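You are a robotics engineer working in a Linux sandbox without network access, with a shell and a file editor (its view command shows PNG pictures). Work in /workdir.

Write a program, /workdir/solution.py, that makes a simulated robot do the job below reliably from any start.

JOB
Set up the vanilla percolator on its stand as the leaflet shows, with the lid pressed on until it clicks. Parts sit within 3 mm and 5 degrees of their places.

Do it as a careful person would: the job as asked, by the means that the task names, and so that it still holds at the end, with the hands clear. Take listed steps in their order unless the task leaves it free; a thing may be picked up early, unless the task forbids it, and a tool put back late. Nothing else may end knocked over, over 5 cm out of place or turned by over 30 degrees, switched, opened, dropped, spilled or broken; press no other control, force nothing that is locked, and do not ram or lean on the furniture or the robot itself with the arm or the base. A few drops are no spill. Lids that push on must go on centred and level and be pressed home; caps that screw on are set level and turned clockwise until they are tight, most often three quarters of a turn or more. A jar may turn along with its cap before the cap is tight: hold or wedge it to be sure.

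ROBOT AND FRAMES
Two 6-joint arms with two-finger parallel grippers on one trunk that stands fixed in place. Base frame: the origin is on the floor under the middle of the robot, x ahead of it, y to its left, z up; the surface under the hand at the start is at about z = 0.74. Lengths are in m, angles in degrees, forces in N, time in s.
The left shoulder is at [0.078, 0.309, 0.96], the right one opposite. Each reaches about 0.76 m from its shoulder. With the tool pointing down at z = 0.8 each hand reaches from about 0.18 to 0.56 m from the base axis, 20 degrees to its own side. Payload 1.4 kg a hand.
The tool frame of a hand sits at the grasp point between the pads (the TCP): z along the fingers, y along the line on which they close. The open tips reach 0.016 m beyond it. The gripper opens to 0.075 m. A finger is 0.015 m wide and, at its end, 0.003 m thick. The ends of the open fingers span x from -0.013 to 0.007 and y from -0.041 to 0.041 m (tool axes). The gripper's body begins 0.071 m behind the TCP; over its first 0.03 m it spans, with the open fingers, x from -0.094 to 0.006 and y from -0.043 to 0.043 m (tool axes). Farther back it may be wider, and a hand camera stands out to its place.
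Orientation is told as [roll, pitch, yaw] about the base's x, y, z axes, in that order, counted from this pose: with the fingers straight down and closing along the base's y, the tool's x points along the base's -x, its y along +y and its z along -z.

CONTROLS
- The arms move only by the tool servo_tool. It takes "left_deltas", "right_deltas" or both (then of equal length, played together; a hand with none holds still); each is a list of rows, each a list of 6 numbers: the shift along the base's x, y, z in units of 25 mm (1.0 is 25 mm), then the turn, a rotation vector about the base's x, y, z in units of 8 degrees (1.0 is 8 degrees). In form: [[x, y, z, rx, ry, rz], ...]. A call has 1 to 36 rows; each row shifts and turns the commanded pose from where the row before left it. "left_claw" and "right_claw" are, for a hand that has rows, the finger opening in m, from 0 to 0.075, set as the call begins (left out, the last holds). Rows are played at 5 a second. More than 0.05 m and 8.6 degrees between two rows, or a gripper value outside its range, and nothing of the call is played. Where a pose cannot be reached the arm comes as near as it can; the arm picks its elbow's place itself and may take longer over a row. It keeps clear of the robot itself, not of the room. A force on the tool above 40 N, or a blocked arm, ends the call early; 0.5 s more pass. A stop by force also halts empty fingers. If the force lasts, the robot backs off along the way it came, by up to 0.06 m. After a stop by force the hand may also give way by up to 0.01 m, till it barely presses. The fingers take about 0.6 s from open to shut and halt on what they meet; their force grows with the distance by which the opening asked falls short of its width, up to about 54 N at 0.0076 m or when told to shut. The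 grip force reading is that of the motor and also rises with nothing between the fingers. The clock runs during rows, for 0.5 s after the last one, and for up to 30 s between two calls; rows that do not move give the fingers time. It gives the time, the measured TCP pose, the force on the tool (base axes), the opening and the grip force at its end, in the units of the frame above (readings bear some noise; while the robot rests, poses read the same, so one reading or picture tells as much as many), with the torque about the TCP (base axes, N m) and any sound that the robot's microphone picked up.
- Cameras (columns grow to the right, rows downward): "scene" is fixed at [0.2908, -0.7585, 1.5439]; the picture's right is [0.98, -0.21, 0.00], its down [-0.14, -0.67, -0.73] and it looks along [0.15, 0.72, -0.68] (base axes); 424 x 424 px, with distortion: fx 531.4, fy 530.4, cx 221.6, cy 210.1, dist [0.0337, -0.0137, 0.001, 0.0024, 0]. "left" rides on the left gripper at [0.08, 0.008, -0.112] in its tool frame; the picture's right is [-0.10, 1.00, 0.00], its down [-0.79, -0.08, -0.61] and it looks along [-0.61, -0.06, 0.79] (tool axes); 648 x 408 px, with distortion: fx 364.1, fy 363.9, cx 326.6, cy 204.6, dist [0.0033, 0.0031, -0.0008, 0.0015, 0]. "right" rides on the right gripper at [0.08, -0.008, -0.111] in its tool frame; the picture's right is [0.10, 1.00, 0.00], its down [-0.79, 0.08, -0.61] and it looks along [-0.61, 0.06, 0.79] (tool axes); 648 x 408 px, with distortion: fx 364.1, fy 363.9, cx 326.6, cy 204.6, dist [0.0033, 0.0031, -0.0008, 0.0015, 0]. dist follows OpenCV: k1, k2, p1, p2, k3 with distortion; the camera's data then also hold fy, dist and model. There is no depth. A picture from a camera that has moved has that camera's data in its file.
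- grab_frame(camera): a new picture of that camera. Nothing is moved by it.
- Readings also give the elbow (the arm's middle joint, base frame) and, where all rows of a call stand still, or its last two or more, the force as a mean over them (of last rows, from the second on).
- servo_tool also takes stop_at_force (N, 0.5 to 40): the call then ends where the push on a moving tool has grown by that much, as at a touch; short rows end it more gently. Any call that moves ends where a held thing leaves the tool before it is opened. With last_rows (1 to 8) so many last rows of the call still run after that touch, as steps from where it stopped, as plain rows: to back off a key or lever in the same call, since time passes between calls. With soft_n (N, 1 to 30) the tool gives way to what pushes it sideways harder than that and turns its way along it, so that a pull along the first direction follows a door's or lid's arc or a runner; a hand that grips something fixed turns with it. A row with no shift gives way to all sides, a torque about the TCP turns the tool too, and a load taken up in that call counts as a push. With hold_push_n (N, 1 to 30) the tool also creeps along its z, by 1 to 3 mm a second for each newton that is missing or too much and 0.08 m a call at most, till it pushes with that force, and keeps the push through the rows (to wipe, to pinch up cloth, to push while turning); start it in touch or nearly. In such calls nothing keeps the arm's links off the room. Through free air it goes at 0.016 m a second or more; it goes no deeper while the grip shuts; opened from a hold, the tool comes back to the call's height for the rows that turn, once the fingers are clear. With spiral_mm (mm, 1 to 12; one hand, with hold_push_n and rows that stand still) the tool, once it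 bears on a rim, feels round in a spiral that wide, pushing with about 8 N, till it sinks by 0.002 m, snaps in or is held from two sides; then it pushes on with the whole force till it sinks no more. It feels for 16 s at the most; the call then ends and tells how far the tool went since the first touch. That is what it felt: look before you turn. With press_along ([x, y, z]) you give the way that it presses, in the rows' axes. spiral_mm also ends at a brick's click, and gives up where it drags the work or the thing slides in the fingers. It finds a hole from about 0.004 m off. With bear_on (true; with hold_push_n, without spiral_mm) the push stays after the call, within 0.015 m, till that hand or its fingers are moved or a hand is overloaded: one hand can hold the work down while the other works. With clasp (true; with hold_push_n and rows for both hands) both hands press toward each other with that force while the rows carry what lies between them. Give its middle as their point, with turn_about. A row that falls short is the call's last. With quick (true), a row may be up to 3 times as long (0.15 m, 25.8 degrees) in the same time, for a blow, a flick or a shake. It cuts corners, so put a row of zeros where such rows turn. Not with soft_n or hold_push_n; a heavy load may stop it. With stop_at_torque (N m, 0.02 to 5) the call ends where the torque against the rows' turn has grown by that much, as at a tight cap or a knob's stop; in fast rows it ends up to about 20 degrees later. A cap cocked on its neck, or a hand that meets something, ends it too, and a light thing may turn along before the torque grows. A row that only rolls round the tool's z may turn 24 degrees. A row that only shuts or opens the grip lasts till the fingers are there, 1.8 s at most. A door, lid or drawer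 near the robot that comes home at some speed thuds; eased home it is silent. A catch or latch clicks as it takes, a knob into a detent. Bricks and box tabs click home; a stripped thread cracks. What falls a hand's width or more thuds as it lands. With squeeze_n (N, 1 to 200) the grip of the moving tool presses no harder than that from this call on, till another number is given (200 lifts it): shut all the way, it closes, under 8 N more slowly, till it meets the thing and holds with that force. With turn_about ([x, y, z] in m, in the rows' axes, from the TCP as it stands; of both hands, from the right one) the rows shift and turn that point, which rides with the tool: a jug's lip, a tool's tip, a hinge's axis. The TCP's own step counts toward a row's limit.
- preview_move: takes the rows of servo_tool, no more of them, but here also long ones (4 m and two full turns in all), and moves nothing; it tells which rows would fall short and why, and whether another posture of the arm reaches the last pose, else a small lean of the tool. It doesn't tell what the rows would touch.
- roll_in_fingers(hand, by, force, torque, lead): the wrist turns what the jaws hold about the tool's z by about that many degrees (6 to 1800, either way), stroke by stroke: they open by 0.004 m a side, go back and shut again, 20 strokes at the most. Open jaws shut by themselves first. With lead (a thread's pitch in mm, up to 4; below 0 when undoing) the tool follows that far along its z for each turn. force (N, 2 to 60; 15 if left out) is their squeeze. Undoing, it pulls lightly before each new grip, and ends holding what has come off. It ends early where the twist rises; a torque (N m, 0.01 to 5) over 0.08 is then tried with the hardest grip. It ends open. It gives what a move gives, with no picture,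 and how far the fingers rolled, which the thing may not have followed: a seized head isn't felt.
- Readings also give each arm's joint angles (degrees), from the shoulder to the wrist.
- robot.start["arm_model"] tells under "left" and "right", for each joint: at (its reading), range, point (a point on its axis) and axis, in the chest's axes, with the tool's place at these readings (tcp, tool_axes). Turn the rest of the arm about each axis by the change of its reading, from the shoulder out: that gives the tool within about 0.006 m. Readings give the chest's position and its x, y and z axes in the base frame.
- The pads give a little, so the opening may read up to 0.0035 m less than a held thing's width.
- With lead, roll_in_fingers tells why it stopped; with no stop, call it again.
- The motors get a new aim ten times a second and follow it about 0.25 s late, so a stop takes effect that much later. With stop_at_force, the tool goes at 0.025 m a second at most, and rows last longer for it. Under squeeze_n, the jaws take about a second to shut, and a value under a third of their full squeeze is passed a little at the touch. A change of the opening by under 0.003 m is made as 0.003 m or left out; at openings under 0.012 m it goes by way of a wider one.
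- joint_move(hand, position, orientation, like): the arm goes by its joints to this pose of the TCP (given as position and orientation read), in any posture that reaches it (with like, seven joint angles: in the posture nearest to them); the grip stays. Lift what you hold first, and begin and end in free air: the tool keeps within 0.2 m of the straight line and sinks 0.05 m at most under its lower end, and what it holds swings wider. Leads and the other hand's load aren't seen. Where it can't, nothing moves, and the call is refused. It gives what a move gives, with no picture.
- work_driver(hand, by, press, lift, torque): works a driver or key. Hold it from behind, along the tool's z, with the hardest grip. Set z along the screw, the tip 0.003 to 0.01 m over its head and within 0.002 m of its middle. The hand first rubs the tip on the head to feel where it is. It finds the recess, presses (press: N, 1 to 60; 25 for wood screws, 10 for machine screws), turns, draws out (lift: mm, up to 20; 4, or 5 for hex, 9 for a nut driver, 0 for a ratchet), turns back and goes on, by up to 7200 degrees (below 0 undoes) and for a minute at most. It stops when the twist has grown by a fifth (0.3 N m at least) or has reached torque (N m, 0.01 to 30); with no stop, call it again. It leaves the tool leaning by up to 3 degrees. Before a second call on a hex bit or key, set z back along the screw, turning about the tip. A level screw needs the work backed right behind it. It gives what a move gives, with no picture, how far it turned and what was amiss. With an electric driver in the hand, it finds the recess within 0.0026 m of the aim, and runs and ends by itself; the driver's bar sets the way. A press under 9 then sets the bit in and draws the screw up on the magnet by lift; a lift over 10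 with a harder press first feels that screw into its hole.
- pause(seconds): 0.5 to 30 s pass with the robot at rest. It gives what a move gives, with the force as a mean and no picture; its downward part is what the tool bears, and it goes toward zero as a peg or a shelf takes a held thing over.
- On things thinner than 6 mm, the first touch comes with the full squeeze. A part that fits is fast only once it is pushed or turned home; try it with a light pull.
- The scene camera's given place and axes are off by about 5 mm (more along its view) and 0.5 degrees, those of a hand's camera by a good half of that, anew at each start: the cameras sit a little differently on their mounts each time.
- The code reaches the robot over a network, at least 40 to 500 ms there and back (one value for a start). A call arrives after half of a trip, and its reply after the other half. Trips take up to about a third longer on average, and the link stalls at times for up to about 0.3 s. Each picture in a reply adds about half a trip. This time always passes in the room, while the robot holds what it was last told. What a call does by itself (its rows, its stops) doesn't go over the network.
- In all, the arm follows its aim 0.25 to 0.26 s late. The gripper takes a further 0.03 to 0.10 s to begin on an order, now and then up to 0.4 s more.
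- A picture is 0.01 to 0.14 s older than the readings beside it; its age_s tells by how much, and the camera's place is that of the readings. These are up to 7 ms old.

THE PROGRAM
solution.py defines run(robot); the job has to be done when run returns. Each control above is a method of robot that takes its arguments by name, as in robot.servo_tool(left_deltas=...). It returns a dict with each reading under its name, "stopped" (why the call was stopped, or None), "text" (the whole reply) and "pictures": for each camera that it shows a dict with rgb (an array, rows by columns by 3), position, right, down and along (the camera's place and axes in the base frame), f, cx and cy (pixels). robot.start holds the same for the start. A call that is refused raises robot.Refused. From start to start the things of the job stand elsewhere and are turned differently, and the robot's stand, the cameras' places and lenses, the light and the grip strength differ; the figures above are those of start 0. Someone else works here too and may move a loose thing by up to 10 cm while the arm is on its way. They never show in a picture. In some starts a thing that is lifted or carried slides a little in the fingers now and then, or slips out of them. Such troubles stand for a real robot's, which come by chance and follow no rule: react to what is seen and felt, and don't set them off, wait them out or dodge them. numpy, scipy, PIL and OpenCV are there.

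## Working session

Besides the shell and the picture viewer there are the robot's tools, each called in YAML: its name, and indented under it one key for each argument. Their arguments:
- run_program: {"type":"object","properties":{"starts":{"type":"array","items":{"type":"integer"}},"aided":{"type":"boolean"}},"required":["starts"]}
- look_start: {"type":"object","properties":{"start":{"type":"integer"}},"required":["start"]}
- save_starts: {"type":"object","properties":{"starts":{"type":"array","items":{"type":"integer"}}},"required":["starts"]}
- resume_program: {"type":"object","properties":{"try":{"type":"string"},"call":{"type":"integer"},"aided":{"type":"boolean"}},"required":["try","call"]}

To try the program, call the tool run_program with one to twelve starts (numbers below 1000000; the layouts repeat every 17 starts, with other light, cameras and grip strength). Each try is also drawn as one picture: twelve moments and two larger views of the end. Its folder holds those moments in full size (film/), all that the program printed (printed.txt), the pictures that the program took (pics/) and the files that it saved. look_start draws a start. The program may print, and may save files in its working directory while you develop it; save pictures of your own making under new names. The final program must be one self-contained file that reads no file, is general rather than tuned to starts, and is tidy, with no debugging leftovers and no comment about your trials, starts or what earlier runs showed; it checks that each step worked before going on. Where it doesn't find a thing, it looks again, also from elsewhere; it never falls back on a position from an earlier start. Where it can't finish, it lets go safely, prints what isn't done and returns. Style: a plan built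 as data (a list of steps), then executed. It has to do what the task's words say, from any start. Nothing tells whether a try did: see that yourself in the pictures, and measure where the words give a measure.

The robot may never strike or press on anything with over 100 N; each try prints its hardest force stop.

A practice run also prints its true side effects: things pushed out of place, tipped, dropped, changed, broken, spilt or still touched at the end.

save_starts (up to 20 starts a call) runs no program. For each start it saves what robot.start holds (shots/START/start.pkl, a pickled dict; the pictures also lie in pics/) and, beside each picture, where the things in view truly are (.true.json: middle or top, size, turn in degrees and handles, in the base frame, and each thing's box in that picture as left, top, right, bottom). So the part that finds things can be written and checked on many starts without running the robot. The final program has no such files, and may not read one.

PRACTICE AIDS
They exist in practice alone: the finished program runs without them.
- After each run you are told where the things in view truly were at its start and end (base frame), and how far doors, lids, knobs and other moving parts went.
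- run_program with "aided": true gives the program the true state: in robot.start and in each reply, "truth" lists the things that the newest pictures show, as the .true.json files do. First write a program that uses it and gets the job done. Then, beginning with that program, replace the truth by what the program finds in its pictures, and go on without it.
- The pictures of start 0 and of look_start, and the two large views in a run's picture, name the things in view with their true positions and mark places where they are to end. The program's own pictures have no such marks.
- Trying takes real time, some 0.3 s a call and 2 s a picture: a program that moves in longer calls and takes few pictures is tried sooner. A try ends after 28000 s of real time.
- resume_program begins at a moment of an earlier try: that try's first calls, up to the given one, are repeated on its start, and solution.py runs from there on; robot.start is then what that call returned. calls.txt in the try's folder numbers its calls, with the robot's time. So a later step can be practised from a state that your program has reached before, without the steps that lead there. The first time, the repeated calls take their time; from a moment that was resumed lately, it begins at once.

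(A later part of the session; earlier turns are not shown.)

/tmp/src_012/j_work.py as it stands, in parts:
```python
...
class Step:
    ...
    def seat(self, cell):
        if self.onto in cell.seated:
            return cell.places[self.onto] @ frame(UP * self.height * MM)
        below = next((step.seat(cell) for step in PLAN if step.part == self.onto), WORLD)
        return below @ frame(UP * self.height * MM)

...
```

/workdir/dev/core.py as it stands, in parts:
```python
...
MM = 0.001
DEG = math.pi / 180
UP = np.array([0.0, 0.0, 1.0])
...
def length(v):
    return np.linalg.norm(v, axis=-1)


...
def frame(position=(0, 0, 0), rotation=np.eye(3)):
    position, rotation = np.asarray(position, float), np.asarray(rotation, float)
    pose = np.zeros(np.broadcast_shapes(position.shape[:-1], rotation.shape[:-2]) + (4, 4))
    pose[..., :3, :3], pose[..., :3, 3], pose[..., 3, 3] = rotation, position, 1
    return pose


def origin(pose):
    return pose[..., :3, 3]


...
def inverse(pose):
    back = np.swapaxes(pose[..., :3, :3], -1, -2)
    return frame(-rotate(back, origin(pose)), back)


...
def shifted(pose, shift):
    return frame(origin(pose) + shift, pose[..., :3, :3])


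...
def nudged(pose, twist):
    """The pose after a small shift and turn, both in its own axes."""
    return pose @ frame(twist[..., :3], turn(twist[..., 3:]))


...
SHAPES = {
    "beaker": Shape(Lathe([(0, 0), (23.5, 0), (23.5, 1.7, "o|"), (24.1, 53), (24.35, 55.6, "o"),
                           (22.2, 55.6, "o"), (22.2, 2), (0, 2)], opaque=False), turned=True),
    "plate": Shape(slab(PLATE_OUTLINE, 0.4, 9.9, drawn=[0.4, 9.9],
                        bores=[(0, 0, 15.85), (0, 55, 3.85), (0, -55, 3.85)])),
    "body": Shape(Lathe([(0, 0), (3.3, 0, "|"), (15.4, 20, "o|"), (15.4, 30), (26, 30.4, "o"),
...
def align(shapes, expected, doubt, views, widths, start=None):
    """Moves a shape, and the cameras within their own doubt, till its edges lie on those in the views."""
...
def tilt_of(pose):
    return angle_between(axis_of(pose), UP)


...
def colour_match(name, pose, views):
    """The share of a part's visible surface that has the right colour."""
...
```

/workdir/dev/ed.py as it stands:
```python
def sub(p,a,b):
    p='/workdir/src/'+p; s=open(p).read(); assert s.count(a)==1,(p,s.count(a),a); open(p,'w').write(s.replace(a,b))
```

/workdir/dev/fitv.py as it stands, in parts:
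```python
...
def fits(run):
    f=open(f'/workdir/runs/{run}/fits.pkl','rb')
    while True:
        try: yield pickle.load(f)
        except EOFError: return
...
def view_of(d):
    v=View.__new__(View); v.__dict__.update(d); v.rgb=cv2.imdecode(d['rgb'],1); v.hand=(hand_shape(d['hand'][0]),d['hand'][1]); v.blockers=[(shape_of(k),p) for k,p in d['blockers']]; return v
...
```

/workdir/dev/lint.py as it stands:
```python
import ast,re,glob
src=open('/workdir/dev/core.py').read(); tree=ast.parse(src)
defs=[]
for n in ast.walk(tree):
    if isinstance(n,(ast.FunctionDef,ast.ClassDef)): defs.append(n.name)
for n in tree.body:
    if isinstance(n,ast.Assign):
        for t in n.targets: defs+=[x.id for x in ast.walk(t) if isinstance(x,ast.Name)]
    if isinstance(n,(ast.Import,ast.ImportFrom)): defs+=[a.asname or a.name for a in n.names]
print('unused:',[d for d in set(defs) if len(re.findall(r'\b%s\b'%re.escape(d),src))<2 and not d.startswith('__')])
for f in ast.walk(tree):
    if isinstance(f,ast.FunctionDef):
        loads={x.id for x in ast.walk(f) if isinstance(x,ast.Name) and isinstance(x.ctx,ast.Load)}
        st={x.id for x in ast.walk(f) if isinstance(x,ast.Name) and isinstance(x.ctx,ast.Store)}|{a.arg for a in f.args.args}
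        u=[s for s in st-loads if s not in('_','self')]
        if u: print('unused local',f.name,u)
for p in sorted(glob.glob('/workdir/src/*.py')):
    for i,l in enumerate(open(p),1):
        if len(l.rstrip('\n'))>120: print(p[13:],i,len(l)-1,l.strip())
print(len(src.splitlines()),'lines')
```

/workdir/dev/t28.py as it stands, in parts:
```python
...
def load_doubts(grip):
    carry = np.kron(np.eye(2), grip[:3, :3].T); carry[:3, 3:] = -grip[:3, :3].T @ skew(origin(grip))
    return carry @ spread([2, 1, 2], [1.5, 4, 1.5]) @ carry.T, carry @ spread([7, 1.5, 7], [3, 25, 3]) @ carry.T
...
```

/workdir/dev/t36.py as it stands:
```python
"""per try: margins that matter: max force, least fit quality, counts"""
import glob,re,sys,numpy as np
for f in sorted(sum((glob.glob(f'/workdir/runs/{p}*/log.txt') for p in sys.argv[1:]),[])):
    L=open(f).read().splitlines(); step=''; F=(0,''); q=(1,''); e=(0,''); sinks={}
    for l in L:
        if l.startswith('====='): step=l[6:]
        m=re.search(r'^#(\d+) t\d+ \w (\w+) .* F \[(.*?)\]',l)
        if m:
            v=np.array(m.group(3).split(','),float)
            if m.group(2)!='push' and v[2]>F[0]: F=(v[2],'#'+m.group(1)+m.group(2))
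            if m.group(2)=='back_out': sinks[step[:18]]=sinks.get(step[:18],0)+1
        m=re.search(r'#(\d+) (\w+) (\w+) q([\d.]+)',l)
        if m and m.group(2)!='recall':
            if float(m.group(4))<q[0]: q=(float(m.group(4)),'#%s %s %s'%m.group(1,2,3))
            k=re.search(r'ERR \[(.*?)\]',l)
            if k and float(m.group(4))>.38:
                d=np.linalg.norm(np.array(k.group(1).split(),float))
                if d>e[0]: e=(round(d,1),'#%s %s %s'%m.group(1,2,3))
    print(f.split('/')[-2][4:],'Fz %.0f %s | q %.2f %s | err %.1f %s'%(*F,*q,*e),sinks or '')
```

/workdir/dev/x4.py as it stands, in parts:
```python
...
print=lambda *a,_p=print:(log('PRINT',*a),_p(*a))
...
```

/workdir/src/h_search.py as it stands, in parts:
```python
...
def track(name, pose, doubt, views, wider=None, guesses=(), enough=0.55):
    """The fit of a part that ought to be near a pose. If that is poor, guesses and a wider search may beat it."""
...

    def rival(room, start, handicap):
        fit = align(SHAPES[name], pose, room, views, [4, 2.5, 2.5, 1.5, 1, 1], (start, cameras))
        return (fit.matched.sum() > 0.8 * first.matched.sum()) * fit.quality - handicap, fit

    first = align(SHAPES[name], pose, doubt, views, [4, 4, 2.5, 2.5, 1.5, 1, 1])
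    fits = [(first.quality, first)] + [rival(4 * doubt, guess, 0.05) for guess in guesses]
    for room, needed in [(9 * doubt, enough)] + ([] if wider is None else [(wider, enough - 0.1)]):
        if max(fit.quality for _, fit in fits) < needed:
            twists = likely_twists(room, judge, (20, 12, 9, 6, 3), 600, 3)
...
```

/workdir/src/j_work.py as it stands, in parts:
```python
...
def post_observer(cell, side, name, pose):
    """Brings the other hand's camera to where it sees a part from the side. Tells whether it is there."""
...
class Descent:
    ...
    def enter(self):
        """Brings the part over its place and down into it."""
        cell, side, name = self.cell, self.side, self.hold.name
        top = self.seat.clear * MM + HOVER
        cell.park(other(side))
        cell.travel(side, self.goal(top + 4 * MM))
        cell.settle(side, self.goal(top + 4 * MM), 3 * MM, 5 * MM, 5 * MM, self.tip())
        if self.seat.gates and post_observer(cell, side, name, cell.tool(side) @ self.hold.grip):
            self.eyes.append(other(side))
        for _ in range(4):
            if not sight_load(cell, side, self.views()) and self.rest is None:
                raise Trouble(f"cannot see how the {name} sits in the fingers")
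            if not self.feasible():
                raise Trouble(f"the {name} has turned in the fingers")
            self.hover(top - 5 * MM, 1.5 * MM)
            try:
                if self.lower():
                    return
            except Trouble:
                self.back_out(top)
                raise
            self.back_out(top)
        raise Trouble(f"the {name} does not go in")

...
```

```bash
cd /workdir/dev && export OMP_NUM_THREADS=1 OPENBLAS_NUM_THREADS=1 && cat fitv.py; cat t31.py; sed -n '/^def align/,$p' ../src/e_vision.py; python3 fitv.py 025_start105 44 50 && cp /tmp/fit.png /tmp/fit1.png
```

```text
"""fitv.py RUN n1 n2 ... : draws the logged fits whose call number is given -> /tmp/fit.png"""
import sys,pickle; sys.path.insert(0,'/workdir/dev')
from show import *
def fits(run):
    f=open(f'/workdir/runs/{run}/fits.pkl','rb')
    while True:
        try: yield pickle.load(f)
        except EOFError: return
def shape_of(k): return SHAPES[k] if k in SHAPES else FIXTURES if k=='FIXTURES' else hand_shape(k)
def view_of(d):
    v=View.__new__(View); v.__dict__.update(d); v.rgb=cv2.imdecode(d['rgb'],1); v.hand=(hand_shape(d['hand'][0]),d['hand'][1]); v.blockers=[(shape_of(k),p) for k,p in d['blockers']]; return v
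if __name__=='__main__':
    ims=[]; want=[a.split(':') for a in sys.argv[2:]]
    for n,who,name,pose,cams,views in fits(sys.argv[1]):
        if any(int(w[0])==n and (len(w)==1 or w[1]==name) for w in want):
            for d,cam in zip(views,cams):
                v=view_of(d); print(n,who,name,v.side,'doubt mm/deg',(np.sqrt(np.diag(v.doubt))/np.r_[[MM]*3,[DEG]*3]).round(2),'cam',(origin(v.pose)*1e3).round(),'moved',(twist_between(v.pose,cam)/np.r_[[MM]*3,[DEG]*3]).round(1))
                v.pose=cam
                ims.append(draw(v,[(RIG,WORLD,(0,255,0)),(SHAPES[name],pose)],scale=1))
    rows=[np.hstack(ims[i:i+2]+[np.zeros_like(ims[0])]*(len(ims[i:i+2])==1)) for i in range(0,len(ims),2)]
    cv2.imwrite('/tmp/fit.png',np.vstack(rows)[...,::-1])
import sys; exec(open('t28.py').read().split("rng=")[0]); import collections
rng=np.random.default_rng(int(sys.argv[1])); bad=collections.defaultdict(list); N=0
for run in sys.argv[2:]:
    errs={}
    for l in open(f'/workdir/runs/{run}/log.txt'):
        m=re.match(r'\s+#(\d+) sight_load .* tilt ([\d.]+) moved.*ERR \[(.*?)\] truetilt (\S+)',l)
        if m: errs[int(m[1])]=np.linalg.norm(np.array(m[3].split(),float))<2 and abs(float(m[2])-float(m[4]))<2
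    for n,who,name,pose,cams,views in fits(run):
        if who!='sight_load' or not errs.get(n): continue
        vs=[view_of(d) for d in views]; tool=cams[0]@views[0]['hand'][1]; grip=inverse(tool)@pose; N+=1
        for slide in (0,1):
            off=np.r_[rng.normal(size=3)*[1,.4,1]*MM,rng.normal(size=3)*[.7,1.5,.7]*DEG]
            if slide: off+=np.r_[rotate(inverse(tool),UP)*rng.uniform(4,10)*MM*[1,0,1],0,0,0]
            g=frame(off[:3],turn(off[3:]))@grip; d,w=load_doubts(g)
            f=track(name,tool@g,d,vs,w,shifted(tool@g, np.outer([4, 8, 12], -UP) * MM))
            e=length(middle_of(name,f.pose)-middle_of(name,pose))*1e3,angle_between(axis_of(f.pose),axis_of(pose))/DEG
            if e[0]>2.5 or e[1]>4: bad[slide].append('%s%d:%.0f/%.0f'%(name[:3],len(vs),*e))
print(N,dict(bad))
def align(shapes, expected, doubt, views, widths, start=None):
    """Moves a shape, and the cameras within their own doubt, till its edges lie on those in the views."""
    shapes = shapes if isinstance(shapes, list) else [shapes] * len(views)
    pose, cameras = start or (expected, [view.pose for view in views])
    priors = [np.linalg.inv(cov + spread(1e-3, 1e-4)) for cov in [doubt] + [view.doubt for view in views]]
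    count, last_width = len(views), None
    prior = np.zeros((6 * count + 6,) * 2)
    for index, block in enumerate(priors):
        prior[6 * index:6 * index + 6, 6 * index:6 * index + 6] = block
    for width in widths:
        if width != last_width:
            outlines = [view.outline(shape, pose, camera) for shape, view, camera in zip(shapes, views, cameras)]
        last_width, rows, offsets, weights, owners = width, [np.zeros((0, len(prior)))], [[]], [[]], [[]]
        for index, (view, camera, (points, directions, _)) in enumerate(zip(views, cameras, outlines)):
            if len(points) == 0:
                continue
            seen = inverse(camera) @ pose
            places = apply(seen, points)
            pixels = view.project(places)
            normals = unit(view.project(apply(seen, points + 0.1 * MM * directions)) - pixels)[:, ::-1] * [1, -1]
            offset, weight = view.nearest_edges(pixels, normals, width)
            pull = np.c_[normals, -dot(normals, places[:, :2]) / places[:, 2]] * view.focal[0] / places[:, 2:]
            own = pull @ seen[:3, :3]
            row = np.zeros((len(points), len(prior)))
            row[:, :6] = np.c_[own, np.cross(points, own)]
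            row[:, 6 * index + 6:6 * index + 12] = -np.c_[pull, np.cross(places, pull)]
            rows.append(row), offsets.append(offset), weights.append(weight), owners.append([index] * len(points))
        rows, offsets, weights, owners = (np.concatenate(items) for items in (rows, offsets, weights, owners))
        strayed = np.concatenate([twist_between(expected, pose)]
                                 + [twist_between(view.pose, camera) for view, camera in zip(views, cameras)])
        step = np.zeros(len(prior))
        for _ in range(4):
            trust = weights / (1 + ((offsets - rows @ step) / (0.8 * width)) ** 2) ** 2 / max(width, 1) ** 2
            known = rows.T @ (rows * trust[:, None])
            step = np.linalg.solve(known + prior, rows.T @ (trust * offsets) - prior @ strayed)
        pose = nudged(pose, step[:6])
        cameras = [nudged(camera, step[6 * index + 6:6 * index + 12]) for index, camera in enumerate(cameras)]
    hits = weights * np.exp(-0.5 * ((offsets - rows @ step) / 0.9) ** 2)
    return Fit(pose, np.linalg.inv(known + prior)[:6, :6], cameras,
               [known[6 * index + 6:6 * index + 12, 6 * index + 6:6 * index + 12] for index in range(count)],
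               np.array([hits[owners == index].sum() for index in range(count)]),
               np.array([len(points) for points, _, _ in outlines]),
               np.array([len(points) / max(total, 1) for points, _, total in outlines]),
               float((strayed + step) @ prior @ (strayed + step)), views)


def likely_twists(doubt, judge, reaches, count, keep, seed=0):
    """The few twists within a covariance that a judge likes best, found from coarse to fine."""
    random = np.random.default_rng(seed)
    values, vectors = np.linalg.eigh(doubt)
    root = vectors * np.sqrt(np.maximum(values, 0))
    trials, jitter = random.normal(size=(2 * count, 6)), 0.5
    trials[0] = 0
    for reach in reaches:
        merit = judge(trials @ root.T, reach) - 0.002 * dot(trials, trials)
        ranked = trials[np.argsort(-merit)]
        best = ranked[:count // 25]
        blend = random.choice(best, count) - random.choice(best, count)
        bred = random.choice(best, count) + jitter * (0.6 * blend + 0.25 * random.normal(size=(count, 6)))
        trials, jitter = np.vstack([best, bred]), 0.8 * jitter
    chosen = [ranked[0]]
    for trial in ranked[1:count // 10]:
        if len(chosen) < keep and length(trial - np.array(chosen)).min() > 1:
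            chosen.append(trial)
    return np.array(chosen) @ root.T
44 sight_load beaker right doubt mm/deg [0.25 0.19 0.15 0.05 0.08 0.04] cam [-133.   -8.  111.] moved [ 0. -0. -0. -0. -0. -0.]
44 sight_load beaker left doubt mm/deg [0.41 0.31 0.43 0.05 0.08 0.05] cam [-47. 311.  73.] moved [-0.   0.1 -0.1  0.   0.  -0. ]
50 sight_load beaker right doubt mm/deg [0.23 0.19 0.14 0.05 0.08 0.04] cam [-130.   -8.  107.] moved [-0.  0.  0. -0.  0.  0.]
50 sight_load beaker left doubt mm/deg [0.37 0.28 0.39 0.05 0.08 0.05] cam [-47. 310.  73.] moved [-0. -0. -0. -0. -0. -0.]
```

View /tmp/fit1.png

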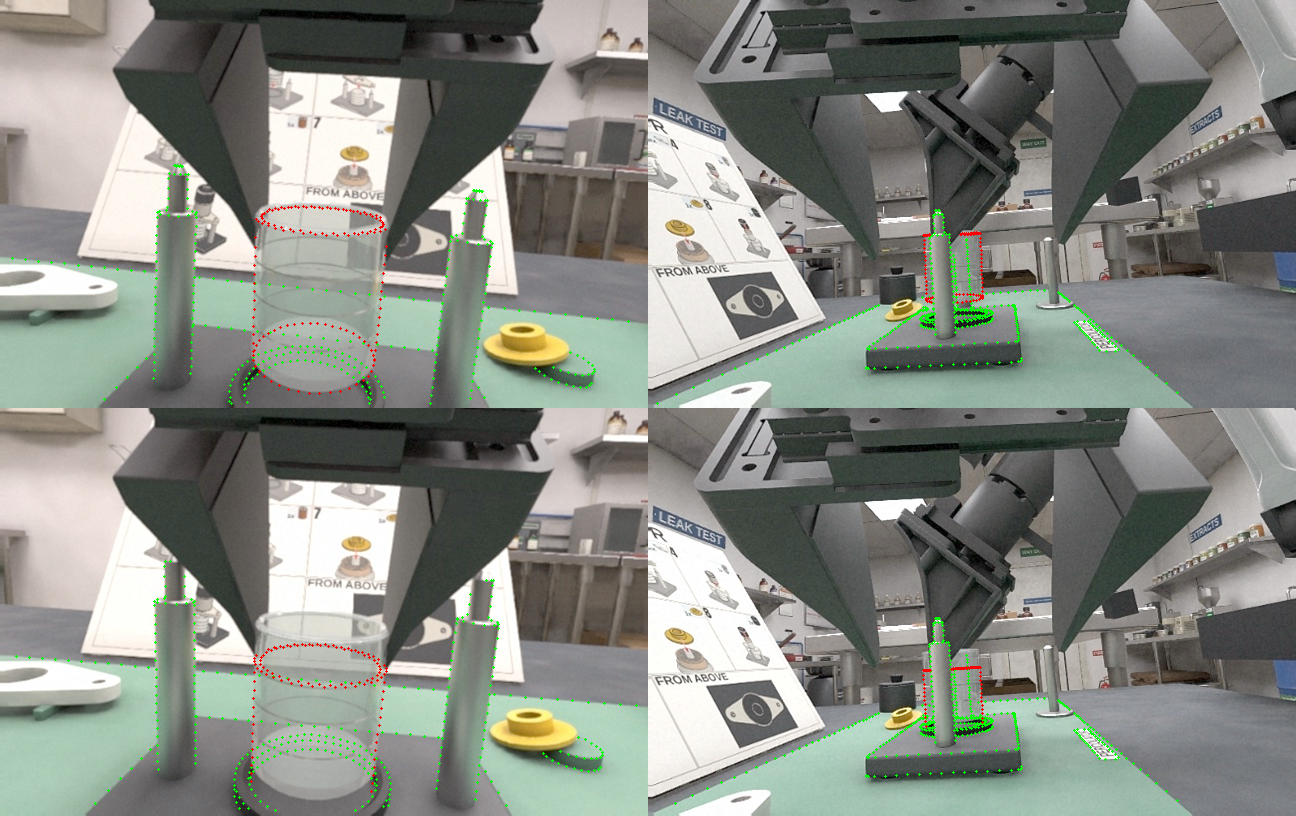

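```bash
cd /workdir/dev && export OMP_NUM_THREADS=1 OPENBLAS_NUM_THREADS=1 && python3 fitv.py 025_start114 202 && python3 -c "
import cv2; im=cv2.imread('/tmp/fit.png'); cv2.imwrite('/tmp/fit1.png',cv2.resize(im[120:330,180:470],None,fx=2.5,fy=2.5,interpolation=cv2.INTER_CUBIC))"; grep -n -B1 -A3 "def quality" ../src/e_vision.py; sed -n '1,/^rng=/p' t28.py
```

```text
202 sight_load disc right doubt mm/deg [0.22 0.19 0.25 0.05 0.07 0.05] cam [-110. -166.   51.] moved [-0. -0.  0. -0.  0. -0.]
173-    @property
174:    def quality(self):
175-        return self.matched.sum() / (self.shown.sum() + 10)
176-
177-
"""in-hand tracking: from the logged (true) fits, start off by a slide and see what track() makes of it"""
from fitv import *
import core,re,glob
def load_doubts(grip):
    carry = np.kron(np.eye(2), grip[:3, :3].T); carry[:3, 3:] = -grip[:3, :3].T @ skew(origin(grip))
    return carry @ spread([2, 1, 2], [1.5, 4, 1.5]) @ carry.T, carry @ spread([7, 1.5, 7], [3, 25, 3]) @ carry.T
def candidates(name,pose,doubt,views,wider):
    fit = align(SHAPES[name], pose, doubt, views, [4, 4, 2.5, 2.5, 1.5, 1, 1]); out=[fit]
    def judge(twists, reach): return weigh(name, nudged(pose, twists), views, reach)
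    for room in (9*doubt,wider):
        for twist in likely_twists(room, judge, (20, 12, 9, 6, 3), 600, 3):
            out.append(align(SHAPES[name], pose, room, views, [4, 2.5, 2.5, 1.5, 1, 1],(nudged(pose, twist), [view.pose for view in views])))
    return out
rng=np.random.default_rng(int(sys.argv[1])); res=[]
```

View /tmp/fit1.png

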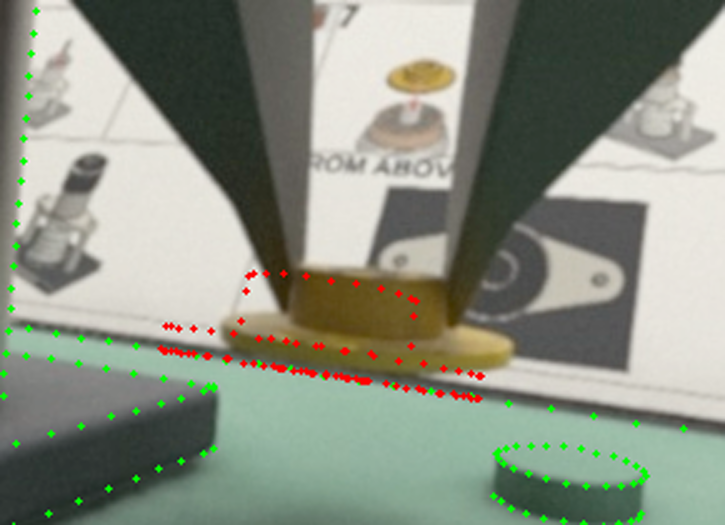

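```bash
cd /workdir/dev && export OMP_NUM_THREADS=1 OPENBLAS_NUM_THREADS=1 && cat > t37.py <<'E'
import sys; exec(open('t28.py').read().split("rng=")[0])
for run,N,at in (('025_start105',50,[1.2,-.3,24.1]),('022_start88',61,None),('025_start114',202,[19.8,-113.1,31.3])):
    for n,who,name,pose,cams,views in fits(run):
        if n==N and who=='sight_load':
            vs=[view_of(d) for d in views]; tool=cams[0]@views[0]['hand'][1]; p=frame(np.array(at)*MM if at else origin(pose)+[0,0,.0138]); o=[]
            for k in range(6):
                q=nudged(p,np.random.default_rng(k).normal(size=6)*np.repeat([.5*MM,.5*DEG],3)); d,w=load_doubts(inverse(tool)@q)
                f=track(name,q,d,vs,w,shifted(q,np.outer([4,8,12],-UP)*MM)); o.append('%.0f/%.0f q%.2f'%(length(origin(f.pose)-origin(p))*1e3,tilt_of(f.pose)/DEG,f.quality))
            print(run,name,o)
E
RUNS="022_start86 022_start88 022_start90 022_start95 025_start105 025_start114 025_start116 025_start118"
python3 t37.py > /tmp/a & python3 t31.py 1 $RUNS > /tmp/b; wait; cat /tmp/a /tmp/b
python3 - <<'E'
from ed import sub
sub('h_search.py','''    def rival(room, start, handicap):
        fit = align(SHAPES[name], pose, room, views, [4, 2.5, 2.5, 1.5, 1, 1], (start, cameras))
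        return (fit.matched.sum() > 0.8 * first.matched.sum()) * fit.quality - handicap, fit

    first = align(SHAPES[name], pose, doubt, views, [4, 4, 2.5, 2.5, 1.5, 1, 1])
''','''    def rival(room, start, handicap):
        fit = align(SHAPES[name], pose, room, views, [4, 2.5, 2.5, 1.5, 1, 1], (start, cameras))
        in_sight = min(1, (fit.shown.sum() + 10) / (first.shown.sum() + 10))
        return fit.quality * in_sight + 0.4 * (colour_match(name, fit.pose, views) - colour) - handicap, fit

    first = align(SHAPES[name], pose, doubt, views, [4, 4, 2.5, 2.5, 1.5, 1, 1])
    colour = colour_match(name, first.pose, views)
''')
E
cd .. && python3 build.py && cd dev && (python3 t37.py > /tmp/a & python3 t31.py 1 $RUNS > /tmp/b; wait; echo AFTER; cat /tmp/a /tmp/b)
```

```text
025_start105 beaker ['14/1 q0.59', '13/1 q0.55', '14/1 q0.58', '14/1 q0.59', '1/2 q0.54', '14/1 q0.59']
022_start88 beaker ['1/2 q0.52', '1/2 q0.52', '1/1 q0.52', '1/2 q0.52', '1/2 q0.51', '14/1 q0.57']
025_start114 disc ['12/11 q0.64', '13/11 q0.66', '11/11 q0.64', '2/1 q0.52', '11/11 q0.63', '13/11 q0.64']
165 {0: ['bea1:3/2', 'lid1:4/0'], 1: ['dis1:2/7', 'dis1:6/4']}
AFTER
025_start105 beaker ['1/2 q0.53', '1/1 q0.49', '1/1 q0.50', '1/2 q0.53', '1/2 q0.54', '1/2 q0.53']
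022_start88 beaker ['1/2 q0.52', '1/2 q0.52', '1/1 q0.52', '1/2 q0.52', '1/2 q0.51', '1/0 q0.48']
025_start114 disc ['7/11 q0.61', '1/1 q0.48', '1/1 q0.48', '2/1 q0.52', '7/11 q0.61', '1/1 q0.49']
165 {0: ['bea1:3/2', 'lid1:4/0'], 1: ['dis1:2/7']}
```

```bash
cd /workdir/dev && python3 - <<'E'
from ed import sub
sub('j_work.py','if self.seat.gates and post_observer(','if post_observer(')
E
cd .. && python3 build.py state rec log x4 && python3 dev/lint.py; rm -f runs/022_*/rec.pkl
```

```text
unused: []
unused local edges ['eye']
2359 lines
```

run_program:
  starts: [102,119,120,121,122,123,126,127,129,130,133,192]
  aided: true

```text
start 102: the program ran to its end; ended at 530 s after 282 calls; force stops 0; side effects: none; picture: runs/026_start102/film.png
truly, at the start (base frame, m): receiving beaker middle [0.451, 0.122, 0.776], turned 178.0 degrees; bridge plate middle [0.59, 0.16, 0.76], turned -90.0 degrees; percolator body middle [0.41, 0.236, 0.793], turned 57.0 degrees; stemmed sieve middle [0.363, -0.121, 0.784], turned 8.0 degrees; vanilla basket middle [0.445, -0.334, 0.78], turned 131.0 degrees; spreader disc middle [0.641, 0.0, 0.754], turned 124.0 degrees; percolator lid middle [0.542, -0.32, 0.776], turned 77.0 degrees; tape dispenser middle [0.3, -0.6, 0.936], turned 90.0 degrees; cheesecloth middle [0.58, 0.459, 0.768], its own corners [[0.564, 0.44, 0.749], [0.523, 0.351, 0.744], [0.556, 0.523, 0.77], [0.62, 0.607, 0.741]], 21% lying open; packing slip middle [0.37, -0.87, 0.9], turned 90.0 degrees
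truly, at the end (base frame, m): receiving beaker middle [0.51, -0.04, 0.792], turned 140.0 degrees; bridge plate middle [0.51, -0.04, 0.839], turned -90.0 degrees; percolator body middle [0.511, -0.041, 0.859], turned 23.0 degrees; percolator lid middle [0.511, -0.041, 0.922], turned 113.0 degrees; stapler middle [0.51, -0.61, 0.916], turned 80.0 degrees; stapler arm middle [0.51, -0.609, 0.941], turned to -0.0 degrees (shut 0.0, open 9.0); cheesecloth middle [0.58, 0.459, 0.768], its own corners [[0.564, 0.44, 0.749], [0.523, 0.351, 0.744], [0.556, 0.523, 0.77], [0.62, 0.607, 0.741]], 21% lying open; percolator stand middle [0.51, -0.04, 0.799], turned -90.0 degrees; percolator board middle [0.53, -0.04, 0.76], turned -90.0 degrees
truly, parts that move: stapler arm turns from 0 (shut) to 9 (open) degrees: -0 at the start, -0 to -0 on the way, -0 at the end
DONE [] 665 52

start 119: the program ran to its end; ended at 544 s after 304 calls; force stops 0; side effects: none; picture: runs/026_start119/film.png
truly, at the start (base frame, m): receiving beaker middle [0.451, 0.122, 0.776], turned 178.0 degrees; bridge plate middle [0.59, 0.16, 0.76], turned -90.0 degrees; percolator body middle [0.41, 0.236, 0.793], turned 57.0 degrees; stemmed sieve middle [0.363, -0.121, 0.784], turned 8.0 degrees; vanilla basket middle [0.445, -0.334, 0.78], turned 131.0 degrees; spreader disc middle [0.641, 0.0, 0.754], turned 124.0 degrees; percolator lid middle [0.542, -0.32, 0.776], turned 77.0 degrees; tape dispenser middle [0.3, -0.6, 0.936], turned 90.0 degrees; stapler arm middle [0.51, -0.609, 0.941], turned to -0.0 degrees (shut 0.0, open 9.0); stapler middle [0.51, -0.61, 0.916], turned 80.0 degrees; cheesecloth middle [0.58, 0.459, 0.768], its own corners [[0.564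, 0.44, 0.749], [0.523, 0.351, 0.744], [0.556, 0.523, 0.77], [0.62, 0.607, 0.741]], 21% lying open; packing slip middle [0.37, -0.87, 0.9], turned 90.0 degrees
truly, at the end (base frame, m): receiving beaker middle [0.51, -0.041, 0.792], turned 140.0 degrees; bridge plate middle [0.511, -0.04, 0.839], turned -90.0 degrees; percolator body middle [0.511, -0.041, 0.859], turned 23.0 degrees; percolator lid middle [0.511, -0.041, 0.922], turned 110.0 degrees; tape dispenser middle [0.3, -0.6, 0.936], turned 90.0 degrees; stapler middle [0.51, -0.61, 0.916], turned 80.0 degrees; stapler arm middle [0.51, -0.609, 0.941], turned to -0.0 degrees (shut 0.0, open 9.0); cheesecloth middle [0.58, 0.459, 0.768], its own corners [[0.564, 0.44, 0.749], [0.523, 0.351, 0.744], [0.556, 0.523, 0.77], [0.62, 0.607, 0.741]], 21% lying open; percolator stand middle [0.51, -0.04, 0.799], turned -90.0 degrees; percolator board middle [0.53, -0.04, 0.76], turned -90.0 degrees
truly, parts that move: stapler arm turns from 0 (shut) to 9 (open) degrees: -0 at the start, -0 to -0 on the way, -0 at the end
DONE [] 739 39

start 120: the program ran to its end; ended at 673 s after 350 calls; force stops 0; side effects: none; picture: runs/026_start120/film.png
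truly, at the start (base frame, m): receiving beaker middle [0.434, 0.072, 0.776], turned -51.0 degrees; bridge plate middle [0.59, 0.11, 0.76], turned -90.0 degrees; percolator body middle [0.414, 0.275, 0.767], turned -14.0 degrees; stemmed sieve middle [0.534, -0.263, 0.789], turned 32.0 degrees; vanilla basket middle [0.493, -0.375, 0.78], turned 95.0 degrees; spreader disc middle [0.607, -0.066, 0.754], turned -31.0 degrees; percolator lid middle [0.647, -0.414, 0.774], turned 72.0 degrees; tape dispenser middle [0.3, -0.65, 0.936], turned 90.0 degrees; cheesecloth middle [0.58, 0.409, 0.768], its own corners [[0.564, 0.39, 0.749], [0.523, 0.301, 0.744], [0.556, 0.473, 0.77], [0.62, 0.557, 0.741]], 21% lying open
truly, at the end (base frame, m): receiving beaker middle [0.511, -0.089, 0.792], turned -87.0 degrees; bridge plate middle [0.51, -0.09, 0.839], turned -90.0 degrees; percolator body middle [0.511, -0.089, 0.859], turned 175.0 degrees; percolator lid middle [0.511, -0.089, 0.922], turned 114.0 degrees; cheesecloth middle [0.58, 0.409, 0.768], its own corners [[0.564, 0.39, 0.749], [0.523, 0.301, 0.744], [0.556, 0.473, 0.77], [0.62, 0.557, 0.741]], 21% lying open; percolator stand middle [0.51, -0.09, 0.799], turned -90.0 degrees; stapler middle [0.51, -0.66, 0.916], turned 80.0 degrees; stapler arm middle [0.51, -0.659, 0.941], turned to -0.0 degrees (shut 0.0, open 9.0); percolator board middle [0.53, -0.09, 0.76], turned -90.0 degrees
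truly, parts that move: stapler arm turns from 0 (shut) to 9 (open) degrees: -0 at the start, -0 to -0 on the way, -0 at the end
Trying to stand the beaker in the ring: the beaker slipped out of the fingers.
DONE [] 953 51

start 121: the program ran to its end; ended at 500 s after 280 calls; force stops 0; side effects: none; picture: runs/026_start121/film.png
truly, at the start (base frame, m): receiving beaker middle [0.399, 0.129, 0.776], turned 25.0 degrees; bridge plate middle [0.59, 0.21, 0.76], turned -90.0 degrees; percolator body middle [0.382, 0.243, 0.785], turned 157.0 degrees; stemmed sieve middle [0.401, -0.092, 0.789], turned -166.0 degrees; vanilla basket middle [0.341, -0.283, 0.761], turned 89.0 degrees; spreader disc middle [0.661, 0.121, 0.754], turned -172.0 degrees; percolator lid middle [0.472, -0.262, 0.776], turned -63.0 degrees; percolator stand middle [0.51, 0.01, 0.799], turned -90.0 degrees; percolator board middle [0.53, 0.01, 0.76], turned -90.0 degrees; tape dispenser middle [0.3, -0.55, 0.936], turned 90.0 degrees
truly, at the end (base frame, m): receiving beaker middle [0.511, 0.01, 0.792], turned 31.0 degrees; bridge plate middle [0.51, 0.01, 0.839], turned -90.0 degrees; percolator body middle [0.509, 0.01, 0.859], turned 133.0 degrees; percolator lid middle [0.509, 0.01, 0.922], turned -40.0 degrees; tape dispenser middle [0.3, -0.55, 0.936], turned 90.0 degrees; stapler middle [0.51, -0.56, 0.916], turned 80.0 degrees; stapler arm middle [0.51, -0.559, 0.941], turned to -0.0 degrees (shut 0.0, open 9.0); cheesecloth middle [0.58, 0.509, 0.768], its own corners [[0.564, 0.49, 0.749], [0.523, 0.401, 0.744], [0.556, 0.573, 0.77], [0.62, 0.657, 0.741]], 21% lying open; percolator stand middle [0.51, 0.01, 0.799], turned -90.0 degrees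; percolator board middle [0.53, 0.01, 0.76], turned -90.0 degrees
truly, parts that move: stapler arm turns from 0 (shut) to 9 (open) degrees: -0 at the start, -0 to -0 on the way, -0 at the end
DONE [] 638 52

start 122: the program ran to its end; ended at 621 s after 298 calls; force stops 0; side effects: none; picture: runs/026_start122/film.png
truly, at the start (base frame, m): receiving beaker middle [0.375, 0.049, 0.773], turned -174.0 degrees; bridge plate middle [0.59, 0.06, 0.76], turned -90.0 degrees; percolator body middle [0.501, 0.261, 0.767], turned -162.0 degrees; stemmed sieve middle [0.413, -0.282, 0.789], turned 104.0 degrees; vanilla basket middle [0.542, -0.385, 0.78], turned -118.0 degrees; spreader disc middle [0.592, -0.262, 0.76], turned -108.0 degrees; percolator lid middle [0.647, -0.424, 0.776], turned 34.0 degrees; percolator stand middle [0.51, -0.14, 0.799], turned -90.0 degrees; cheesecloth middle [0.581, 0.359, 0.767], its own corners [[0.564, 0.341, 0.749], [0.528, 0.252, 0.741], [0.557, 0.423, 0.77], [0.62, 0.507, 0.741]], 21% lying open; percolator board middle [0.53, -0.14, 0.76], turned -90.0 degrees; tape dispenser middle [0.3, -0.7, 0.936], turned 90.0 degrees
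truly, at the end (base frame, m): receiving beaker middle [0.511, -0.14, 0.792], turned 133.0 degrees; bridge plate middle [0.511, -0.14, 0.839], turned -90.0 degrees; percolator body middle [0.511, -0.139, 0.859], turned 7.0 degrees; percolator lid middle [0.511, -0.139, 0.922], turned 64.0 degrees; cheesecloth middle [0.581, 0.359, 0.767], its own corners [[0.564, 0.341, 0.749], [0.527, 0.252, 0.741], [0.557, 0.424, 0.77], [0.62, 0.507, 0.741]], 21% lying open; percolator stand middle [0.51, -0.14, 0.799], turned -90.0 degrees; percolator board middle [0.53, -0.14, 0.76], turned -90.0 degrees; tape dispenser middle [0.3, -0.7, 0.936], turned 90.0 degrees; stapler middle [0.51, -0.71, 0.916], turned 80.0 degrees; stapler arm middle [0.51, -0.709, 0.941], turned to -0.0 degrees (shut 0.0, open 9.0)
truly, parts that move: stapler arm turns from 0 (shut) to 9 (open) degrees: -0 at the start, -0 to -0 on the way, -0 at the end
DONE [] 906 47

start 123: the program ran to its end; ended at 707 s after 405 calls; force stops 0; side effects: none; picture: runs/026_start123/film.png
truly, at the start (base frame, m): receiving beaker middle [0.397, 0.077, 0.776], turned 32.0 degrees; bridge plate middle [0.59, 0.11, 0.76], turned -90.0 degrees; percolator body middle [0.349, 0.161, 0.767], turned -96.0 degrees; stemmed sieve middle [0.415, -0.184, 0.789], turned 66.0 degrees; vanilla basket middle [0.414, -0.462, 0.762], turned 8.0 degrees; spreader disc middle [0.646, -0.07, 0.754], turned -147.0 degrees; percolator lid middle [0.602, -0.343, 0.776], turned 39.0 degrees; cheesecloth middle [0.58, 0.409, 0.768], its own corners [[0.564, 0.39, 0.749], [0.523, 0.301, 0.744], [0.556, 0.473, 0.77], [0.62, 0.557, 0.741]], 21% lying open; percolator stand middle [0.51, -0.09,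 0.799], turned -90.0 degrees; percolator board middle [0.53, -0.09, 0.76], turned -90.0 degrees; tape dispenser middle [0.3, -0.65, 0.936], turned 90.0 degrees; stapler middle [0.51, -0.66, 0.916], turned 80.0 degrees
truly, at the end (base frame, m): receiving beaker middle [0.511, -0.09, 0.792], turned 2.0 degrees; bridge plate middle [0.511, -0.09, 0.839], turned -90.0 degrees; percolator body middle [0.511, -0.089, 0.859], turned 114.0 degrees; percolator lid middle [0.511, -0.089, 0.922], turned 59.0 degrees; tape dispenser middle [0.3, -0.65, 0.936], turned 90.0 degrees; cheesecloth middle [0.58, 0.409, 0.768], its own corners [[0.564, 0.39, 0.749], [0.523, 0.301, 0.744], [0.556, 0.473, 0.77], [0.62, 0.557, 0.741]], 21% lying open; percolator stand middle [0.51, -0.09, 0.799], turned -90.0 degrees; stapler middle [0.51, -0.66, 0.916], turned 80.0 degrees; percolator board middle [0.53, -0.09, 0.76], turned -90.0 degrees; stapler arm middle [0.51, -0.659, 0.941], turned to -0.0 degrees (shut 0.0, open 9.0)
truly, parts that move: stapler arm turns from 0 (shut) to 9 (open) degrees: -0 at the start, -0 to -0 on the way, -0 at the end
Trying to hang the body in the plate: the body slipped out of the fingers.
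Trying to hang the body in the plate: the body slipped out of the fingers.
DONE [] 1012 57

start 126: the program ran to its end; ended at 496 s after 289 calls; force stops 0; side effects: none; picture: runs/026_start126/film.png
truly, at the start (base frame, m): receiving beaker middle [0.527, 0.291, 0.774], turned -125.0 degrees; bridge plate middle [0.59, 0.16, 0.76], turned -90.0 degrees; percolator body middle [0.437, 0.277, 0.793], turned 16.0 degrees; stemmed sieve middle [0.406, -0.139, 0.789], turned 51.0 degrees; vanilla basket middle [0.425, -0.29, 0.78], turned -141.0 degrees; spreader disc middle [0.625, -0.151, 0.754], turned 86.0 degrees; percolator lid middle [0.538, -0.296, 0.776], turned 81.0 degrees; tape dispenser middle [0.3, -0.6, 0.936], turned 90.0 degrees; stapler arm middle [0.51, -0.609, 0.941], turned to -0.0 degrees (shut 0.0, open 9.0); stapler middle [0.51, -0.61, 0.916], turned 80.0 degrees; percolator stand middle [0.51, -0.04, 0.799], turned -90.0 degrees; percolator board middle [0.53, -0.04, 0.76], turned -90.0 degrees; packing slip middle [0.37, -0.87, 0.9], turned 90.0 degrees
truly, at the end (base frame, m): receiving beaker middle [0.51, -0.041, 0.792], turned 156.0 degrees; bridge plate middle [0.51, -0.04, 0.839], turned -90.0 degrees; percolator body middle [0.51, -0.041, 0.859], turned -22.0 degrees; percolator lid middle [0.51, -0.041, 0.922], turned 106.0 degrees; tape dispenser middle [0.3, -0.6, 0.936], turned 90.0 degrees; stapler middle [0.51, -0.61, 0.916], turned 80.0 degrees; stapler arm middle [0.51, -0.609, 0.941], turned to -0.0 degrees (shut 0.0, open 9.0); cheesecloth middle [0.58, 0.459, 0.768], its own corners [[0.564, 0.44, 0.749], [0.523, 0.351, 0.744], [0.556, 0.523, 0.77], [0.62, 0.607, 0.741]], 21%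 lying open; percolator stand middle [0.51, -0.04, 0.799], turned -90.0 degrees; percolator board middle [0.53, -0.04, 0.76], turned -90.0 degrees
truly, parts that move: stapler arm turns from 0 (shut) to 9 (open) degrees: -0 at the start, -0 to -0 on the way, -0 at the end
DONE [] 639 47

start 127: the program ran to its end; ended at 499 s after 267 calls; force stops 0; side effects: none; picture: runs/026_start127/film.png
truly, at the start (base frame, m): receiving beaker middle [0.425, 0.294, 0.773], turned 149.0 degrees; bridge plate middle [0.59, 0.16, 0.76], turned -90.0 degrees; percolator body middle [0.484, 0.089, 0.793], turned -114.0 degrees; stemmed sieve middle [0.41, -0.001, 0.789], turned 95.0 degrees; vanilla basket middle [0.401, -0.283, 0.78], turned -138.0 degrees; spreader disc middle [0.55, -0.155, 0.754], turned -80.0 degrees; percolator lid middle [0.544, -0.224, 0.776], turned 89.0 degrees; tape dispenser middle [0.3, -0.6, 0.936], turned 90.0 degrees; stapler arm middle [0.51, -0.609, 0.941], turned to -0.0 degrees (shut 0.0, open 9.0); stapler middle [0.51, -0.61, 0.916], turned 80.0 degrees; cheesecloth middle [0.58, 0.459, 0.768], its own corners [[0.564, 0.44, 0.749], [0.523, 0.351, 0.744], [0.556, 0.523, 0.77], [0.62, 0.607, 0.741]], 21% lying open; packing slip middle [0.37, -0.87, 0.9], turned 90.0 degrees
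truly, at the end (base frame, m): receiving beaker middle [0.51, -0.04, 0.792], turned 63.0 degrees; bridge plate middle [0.51, -0.04, 0.839], turned -90.0 degrees; percolator body middle [0.511, -0.041, 0.859], turned -126.0 degrees; percolator lid middle [0.511, -0.041, 0.922], turned 106.0 degrees; tape dispenser middle [0.3, -0.6, 0.936], turned 90.0 degrees; stapler middle [0.51, -0.61, 0.916], turned 80.0 degrees; stapler arm middle [0.51, -0.609, 0.941], turned to -0.0 degrees (shut 0.0, open 9.0); cheesecloth middle [0.58, 0.459, 0.768], its own corners [[0.564, 0.44, 0.749], [0.523, 0.351, 0.744], [0.556, 0.523, 0.77], [0.62, 0.607, 0.741]], 21% lying open; percolator stand middle [0.51, -0.04, 0.799], turned -90.0 degrees; percolator board middle [0.53, -0.04, 0.76], turned -90.0 degrees
truly, parts that move: stapler arm turns from 0 (shut) to 9 (open) degrees: -0 at the start, -0 to -0 on the way, -0 at the end
DONE [] 630 41

start 129: the program ran to its end; ended at 602 s after 330 calls; force stops 0; side effects: none; picture: runs/026_start129/film.png
truly, at the start (base frame, m): receiving beaker middle [0.489, 0.046, 0.776], turned -90.0 degrees; bridge plate middle [0.59, 0.06, 0.76], turned -90.0 degrees; percolator body middle [0.426, 0.258, 0.767], turned 167.0 degrees; stemmed sieve middle [0.423, -0.306, 0.789], turned -140.0 degrees; vanilla basket middle [0.413, -0.397, 0.78], turned 80.0 degrees; spreader disc middle [0.621, -0.273, 0.754], turned 71.0 degrees; percolator lid middle [0.618, -0.419, 0.776], turned 123.0 degrees; tape dispenser middle [0.3, -0.7, 0.936], turned 90.0 degrees; cheesecloth middle [0.58, 0.359, 0.768], its own corners [[0.564, 0.34, 0.749], [0.523, 0.251, 0.744], [0.556, 0.423, 0.77], [0.62, 0.507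, 0.741]], 21% lying open; stapler arm middle [0.51, -0.709, 0.941], turned to -0.0 degrees (shut 0.0, open 9.0)
truly, at the end (base frame, m): receiving beaker middle [0.509, -0.14, 0.792], turned -132.0 degrees; bridge plate middle [0.511, -0.14, 0.839], turned -90.0 degrees; percolator body middle [0.51, -0.14, 0.859], turned -18.0 degrees; percolator lid middle [0.51, -0.14, 0.922], turned 159.0 degrees; cheesecloth middle [0.58, 0.359, 0.768], its own corners [[0.564, 0.34, 0.749], [0.523, 0.251, 0.744], [0.556, 0.423, 0.77], [0.62, 0.507, 0.741]], 21% lying open; percolator stand middle [0.51, -0.14, 0.799], turned -90.0 degrees; percolator board middle [0.53, -0.14, 0.76], turned -90.0 degrees; tape dispenser middle [0.3, -0.7, 0.936], turned 90.0 degrees; stapler middle [0.51, -0.71, 0.916], turned 80.0 degrees; stapler arm middle [0.51, -0.709, 0.941], turned to -0.0 degrees (shut 0.0, open 9.0)
truly, parts that move: stapler arm turns from 0 (shut) to 9 (open) degrees: -0 at the start, -0 to -0 on the way, -0 at the end
DONE [] 891 43

start 130: the program ran to its end; ended at 555 s after 301 calls; force stops 0; side effects: none; picture: runs/026_start130/film.png
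truly, at the start (base frame, m): receiving beaker middle [0.528, 0.245, 0.773], turned 101.0 degrees; bridge plate middle [0.59, 0.11, 0.76], turned -90.0 degrees; percolator body middle [0.407, 0.095, 0.793], turned 179.0 degrees; stemmed sieve middle [0.374, -0.124, 0.786], turned 15.0 degrees; vanilla basket middle [0.413, -0.407, 0.78], turned 41.0 degrees; spreader disc middle [0.637, -0.1, 0.754], turned -178.0 degrees; percolator lid middle [0.6, -0.31, 0.776], turned 2.0 degrees; percolator stand middle [0.51, -0.09, 0.799], turned -90.0 degrees; percolator board middle [0.53, -0.09, 0.76], turned -90.0 degrees; cheesecloth middle [0.58, 0.409, 0.768], its own corners [[0.564, 0.39, 0.749], [0.523, 0.301, 0.744], [0.556, 0.473, 0.77], [0.62, 0.557, 0.741]], 21% lying open; tape dispenser middle [0.3, -0.65, 0.936], turned 90.0 degrees
truly, at the end (base frame, m): receiving beaker middle [0.51, -0.091, 0.792], turned 10.0 degrees; bridge plate middle [0.51, -0.09, 0.839], turned -90.0 degrees; percolator body middle [0.511, -0.09, 0.859], turned 151.0 degrees; percolator lid middle [0.511, -0.09, 0.922], turned 26.0 degrees; tape dispenser middle [0.3, -0.65, 0.936], turned 90.0 degrees; cheesecloth middle [0.58, 0.409, 0.768], its own corners [[0.564, 0.39, 0.749], [0.523, 0.301, 0.744], [0.556, 0.473, 0.77], [0.62, 0.557, 0.741]], 21% lying open; percolator stand middle [0.51, -0.09, 0.799], turned -90.0 degrees; stapler middle [0.51, -0.66, 0.916], turned 80.0 degrees; stapler arm middle [0.51, -0.659, 0.941], turned to -0.0 degrees (shut 0.0, open 9.0); percolator board middle [0.53, -0.09, 0.76], turned -90.0 degrees
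truly, parts that move: stapler arm turns from 0 (shut) to 9 (open) degrees: -0 at the start, -0 to -0 on the way, -0 at the end
DONE [] 744 41

start 133: the program ran to its end; ended at 766 s after 393 calls; force stops 0; side effects: none; picture: runs/026_start133/film.png
truly, at the start (base frame, m): receiving beaker middle [0.508, 0.057, 0.776], turned -109.0 degrees; bridge plate middle [0.64, 0.06, 0.76], turned -90.0 degrees; percolator body middle [0.523, 0.164, 0.793], turned 24.0 degrees; stemmed sieve middle [0.467, -0.102, 0.789], turned 0.0 degrees; vanilla basket middle [0.53, -0.506, 0.761], turned 162.0 degrees; spreader disc middle [0.704, -0.177, 0.754], turned -124.0 degrees; percolator lid middle [0.533, -0.373, 0.776], turned 92.0 degrees; tape dispenser middle [0.35, -0.7, 0.936], turned 90.0 degrees; cheesecloth middle [0.63, 0.359, 0.768], its own corners [[0.614, 0.34, 0.749], [0.573, 0.251, 0.744], [0.606, 0.423, 0.77], [0.67, 0.507, 0.741]], 21% lying open; stapler middle [0.56, -0.71, 0.916], turned 80.0 degrees; stapler arm middle [0.56, -0.709, 0.941], turned to -0.0 degrees (shut 0.0, open 9.0)
truly, at the end (base frame, m): receiving beaker middle [0.56, -0.139, 0.792], turned -103.0 degrees; bridge plate middle [0.561, -0.14, 0.839], turned -90.0 degrees; percolator body middle [0.561, -0.14, 0.859], turned -23.0 degrees; percolator lid middle [0.561, -0.14, 0.922], turned 118.0 degrees; percolator stand middle [0.56, -0.14, 0.799], turned -90.0 degrees; cheesecloth middle [0.63, 0.359, 0.768], its own corners [[0.614, 0.34, 0.749], [0.573, 0.251, 0.744], [0.606, 0.423, 0.77], [0.67, 0.507, 0.741]], 21% lying open; percolator board middle [0.58, -0.14, 0.76], turned -90.0 degrees
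truly, parts that move: stapler arm turns from 0 (shut) to 9 (open) degrees: -0 at the start, -0 to -0 on the way, -0 at the end
DONE [] 1085 56

start 192: the program ran to its end; ended at 621 s after 339 calls; force stops 0; side effects: none; picture: runs/026_start192/film.png
truly, at the start (base frame, m): receiving beaker middle [0.478, 0.172, 0.776], turned 41.0 degrees; bridge plate middle [0.64, 0.21, 0.76], turned -90.0 degrees; percolator body middle [0.473, 0.284, 0.793], turned -157.0 degrees; stemmed sieve middle [0.457, -0.133, 0.789], turned -42.0 degrees; vanilla basket middle [0.462, -0.263, 0.78], turned 95.0 degrees; spreader disc middle [0.7, 0.021, 0.754], turned 150.0 degrees; percolator lid middle [0.569, -0.295, 0.776], turned -33.0 degrees; tape dispenser middle [0.35, -0.55, 0.936], turned 90.0 degrees; stapler arm middle [0.56, -0.559, 0.941], turned to -0.0 degrees (shut 0.0, open 9.0); stapler middle [0.56, -0.56, 0.916], turned 80.0 degrees; packing slip middle [0.42, -0.82, 0.9], turned 90.0 degrees; cheesecloth middle [0.63, 0.509, 0.768], its own corners [[0.614, 0.49, 0.749], [0.573, 0.401, 0.744], [0.606, 0.573, 0.77], [0.67, 0.657, 0.741]], 21% lying open
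truly, at the end (base frame, m): receiving beaker middle [0.561, 0.009, 0.792], turned -10.0 degrees; bridge plate middle [0.56, 0.01, 0.839], turned -90.0 degrees; percolator body middle [0.561, 0.01, 0.859], turned 167.0 degrees; percolator lid middle [0.561, 0.01, 0.922], turned -2.0 degrees; tape dispenser middle [0.35, -0.55, 0.936], turned 90.0 degrees; stapler middle [0.56, -0.56, 0.916], turned 80.0 degrees; stapler arm middle [0.56, -0.559, 0.941], turned to -0.0 degrees (shut 0.0, open 9.0); cheesecloth middle [0.63, 0.509, 0.768], its own corners [[0.614, 0.49, 0.749], [0.573, 0.401, 0.744], [0.606, 0.573, 0.77], [0.67, 0.657, 0.741]], 21% lying open
truly, parts that move: stapler arm turns from 0 (shut) to 9 (open) degrees: -0 at the start, -0 to -0 on the way, -0 at the end
DONE [] 954 56
```

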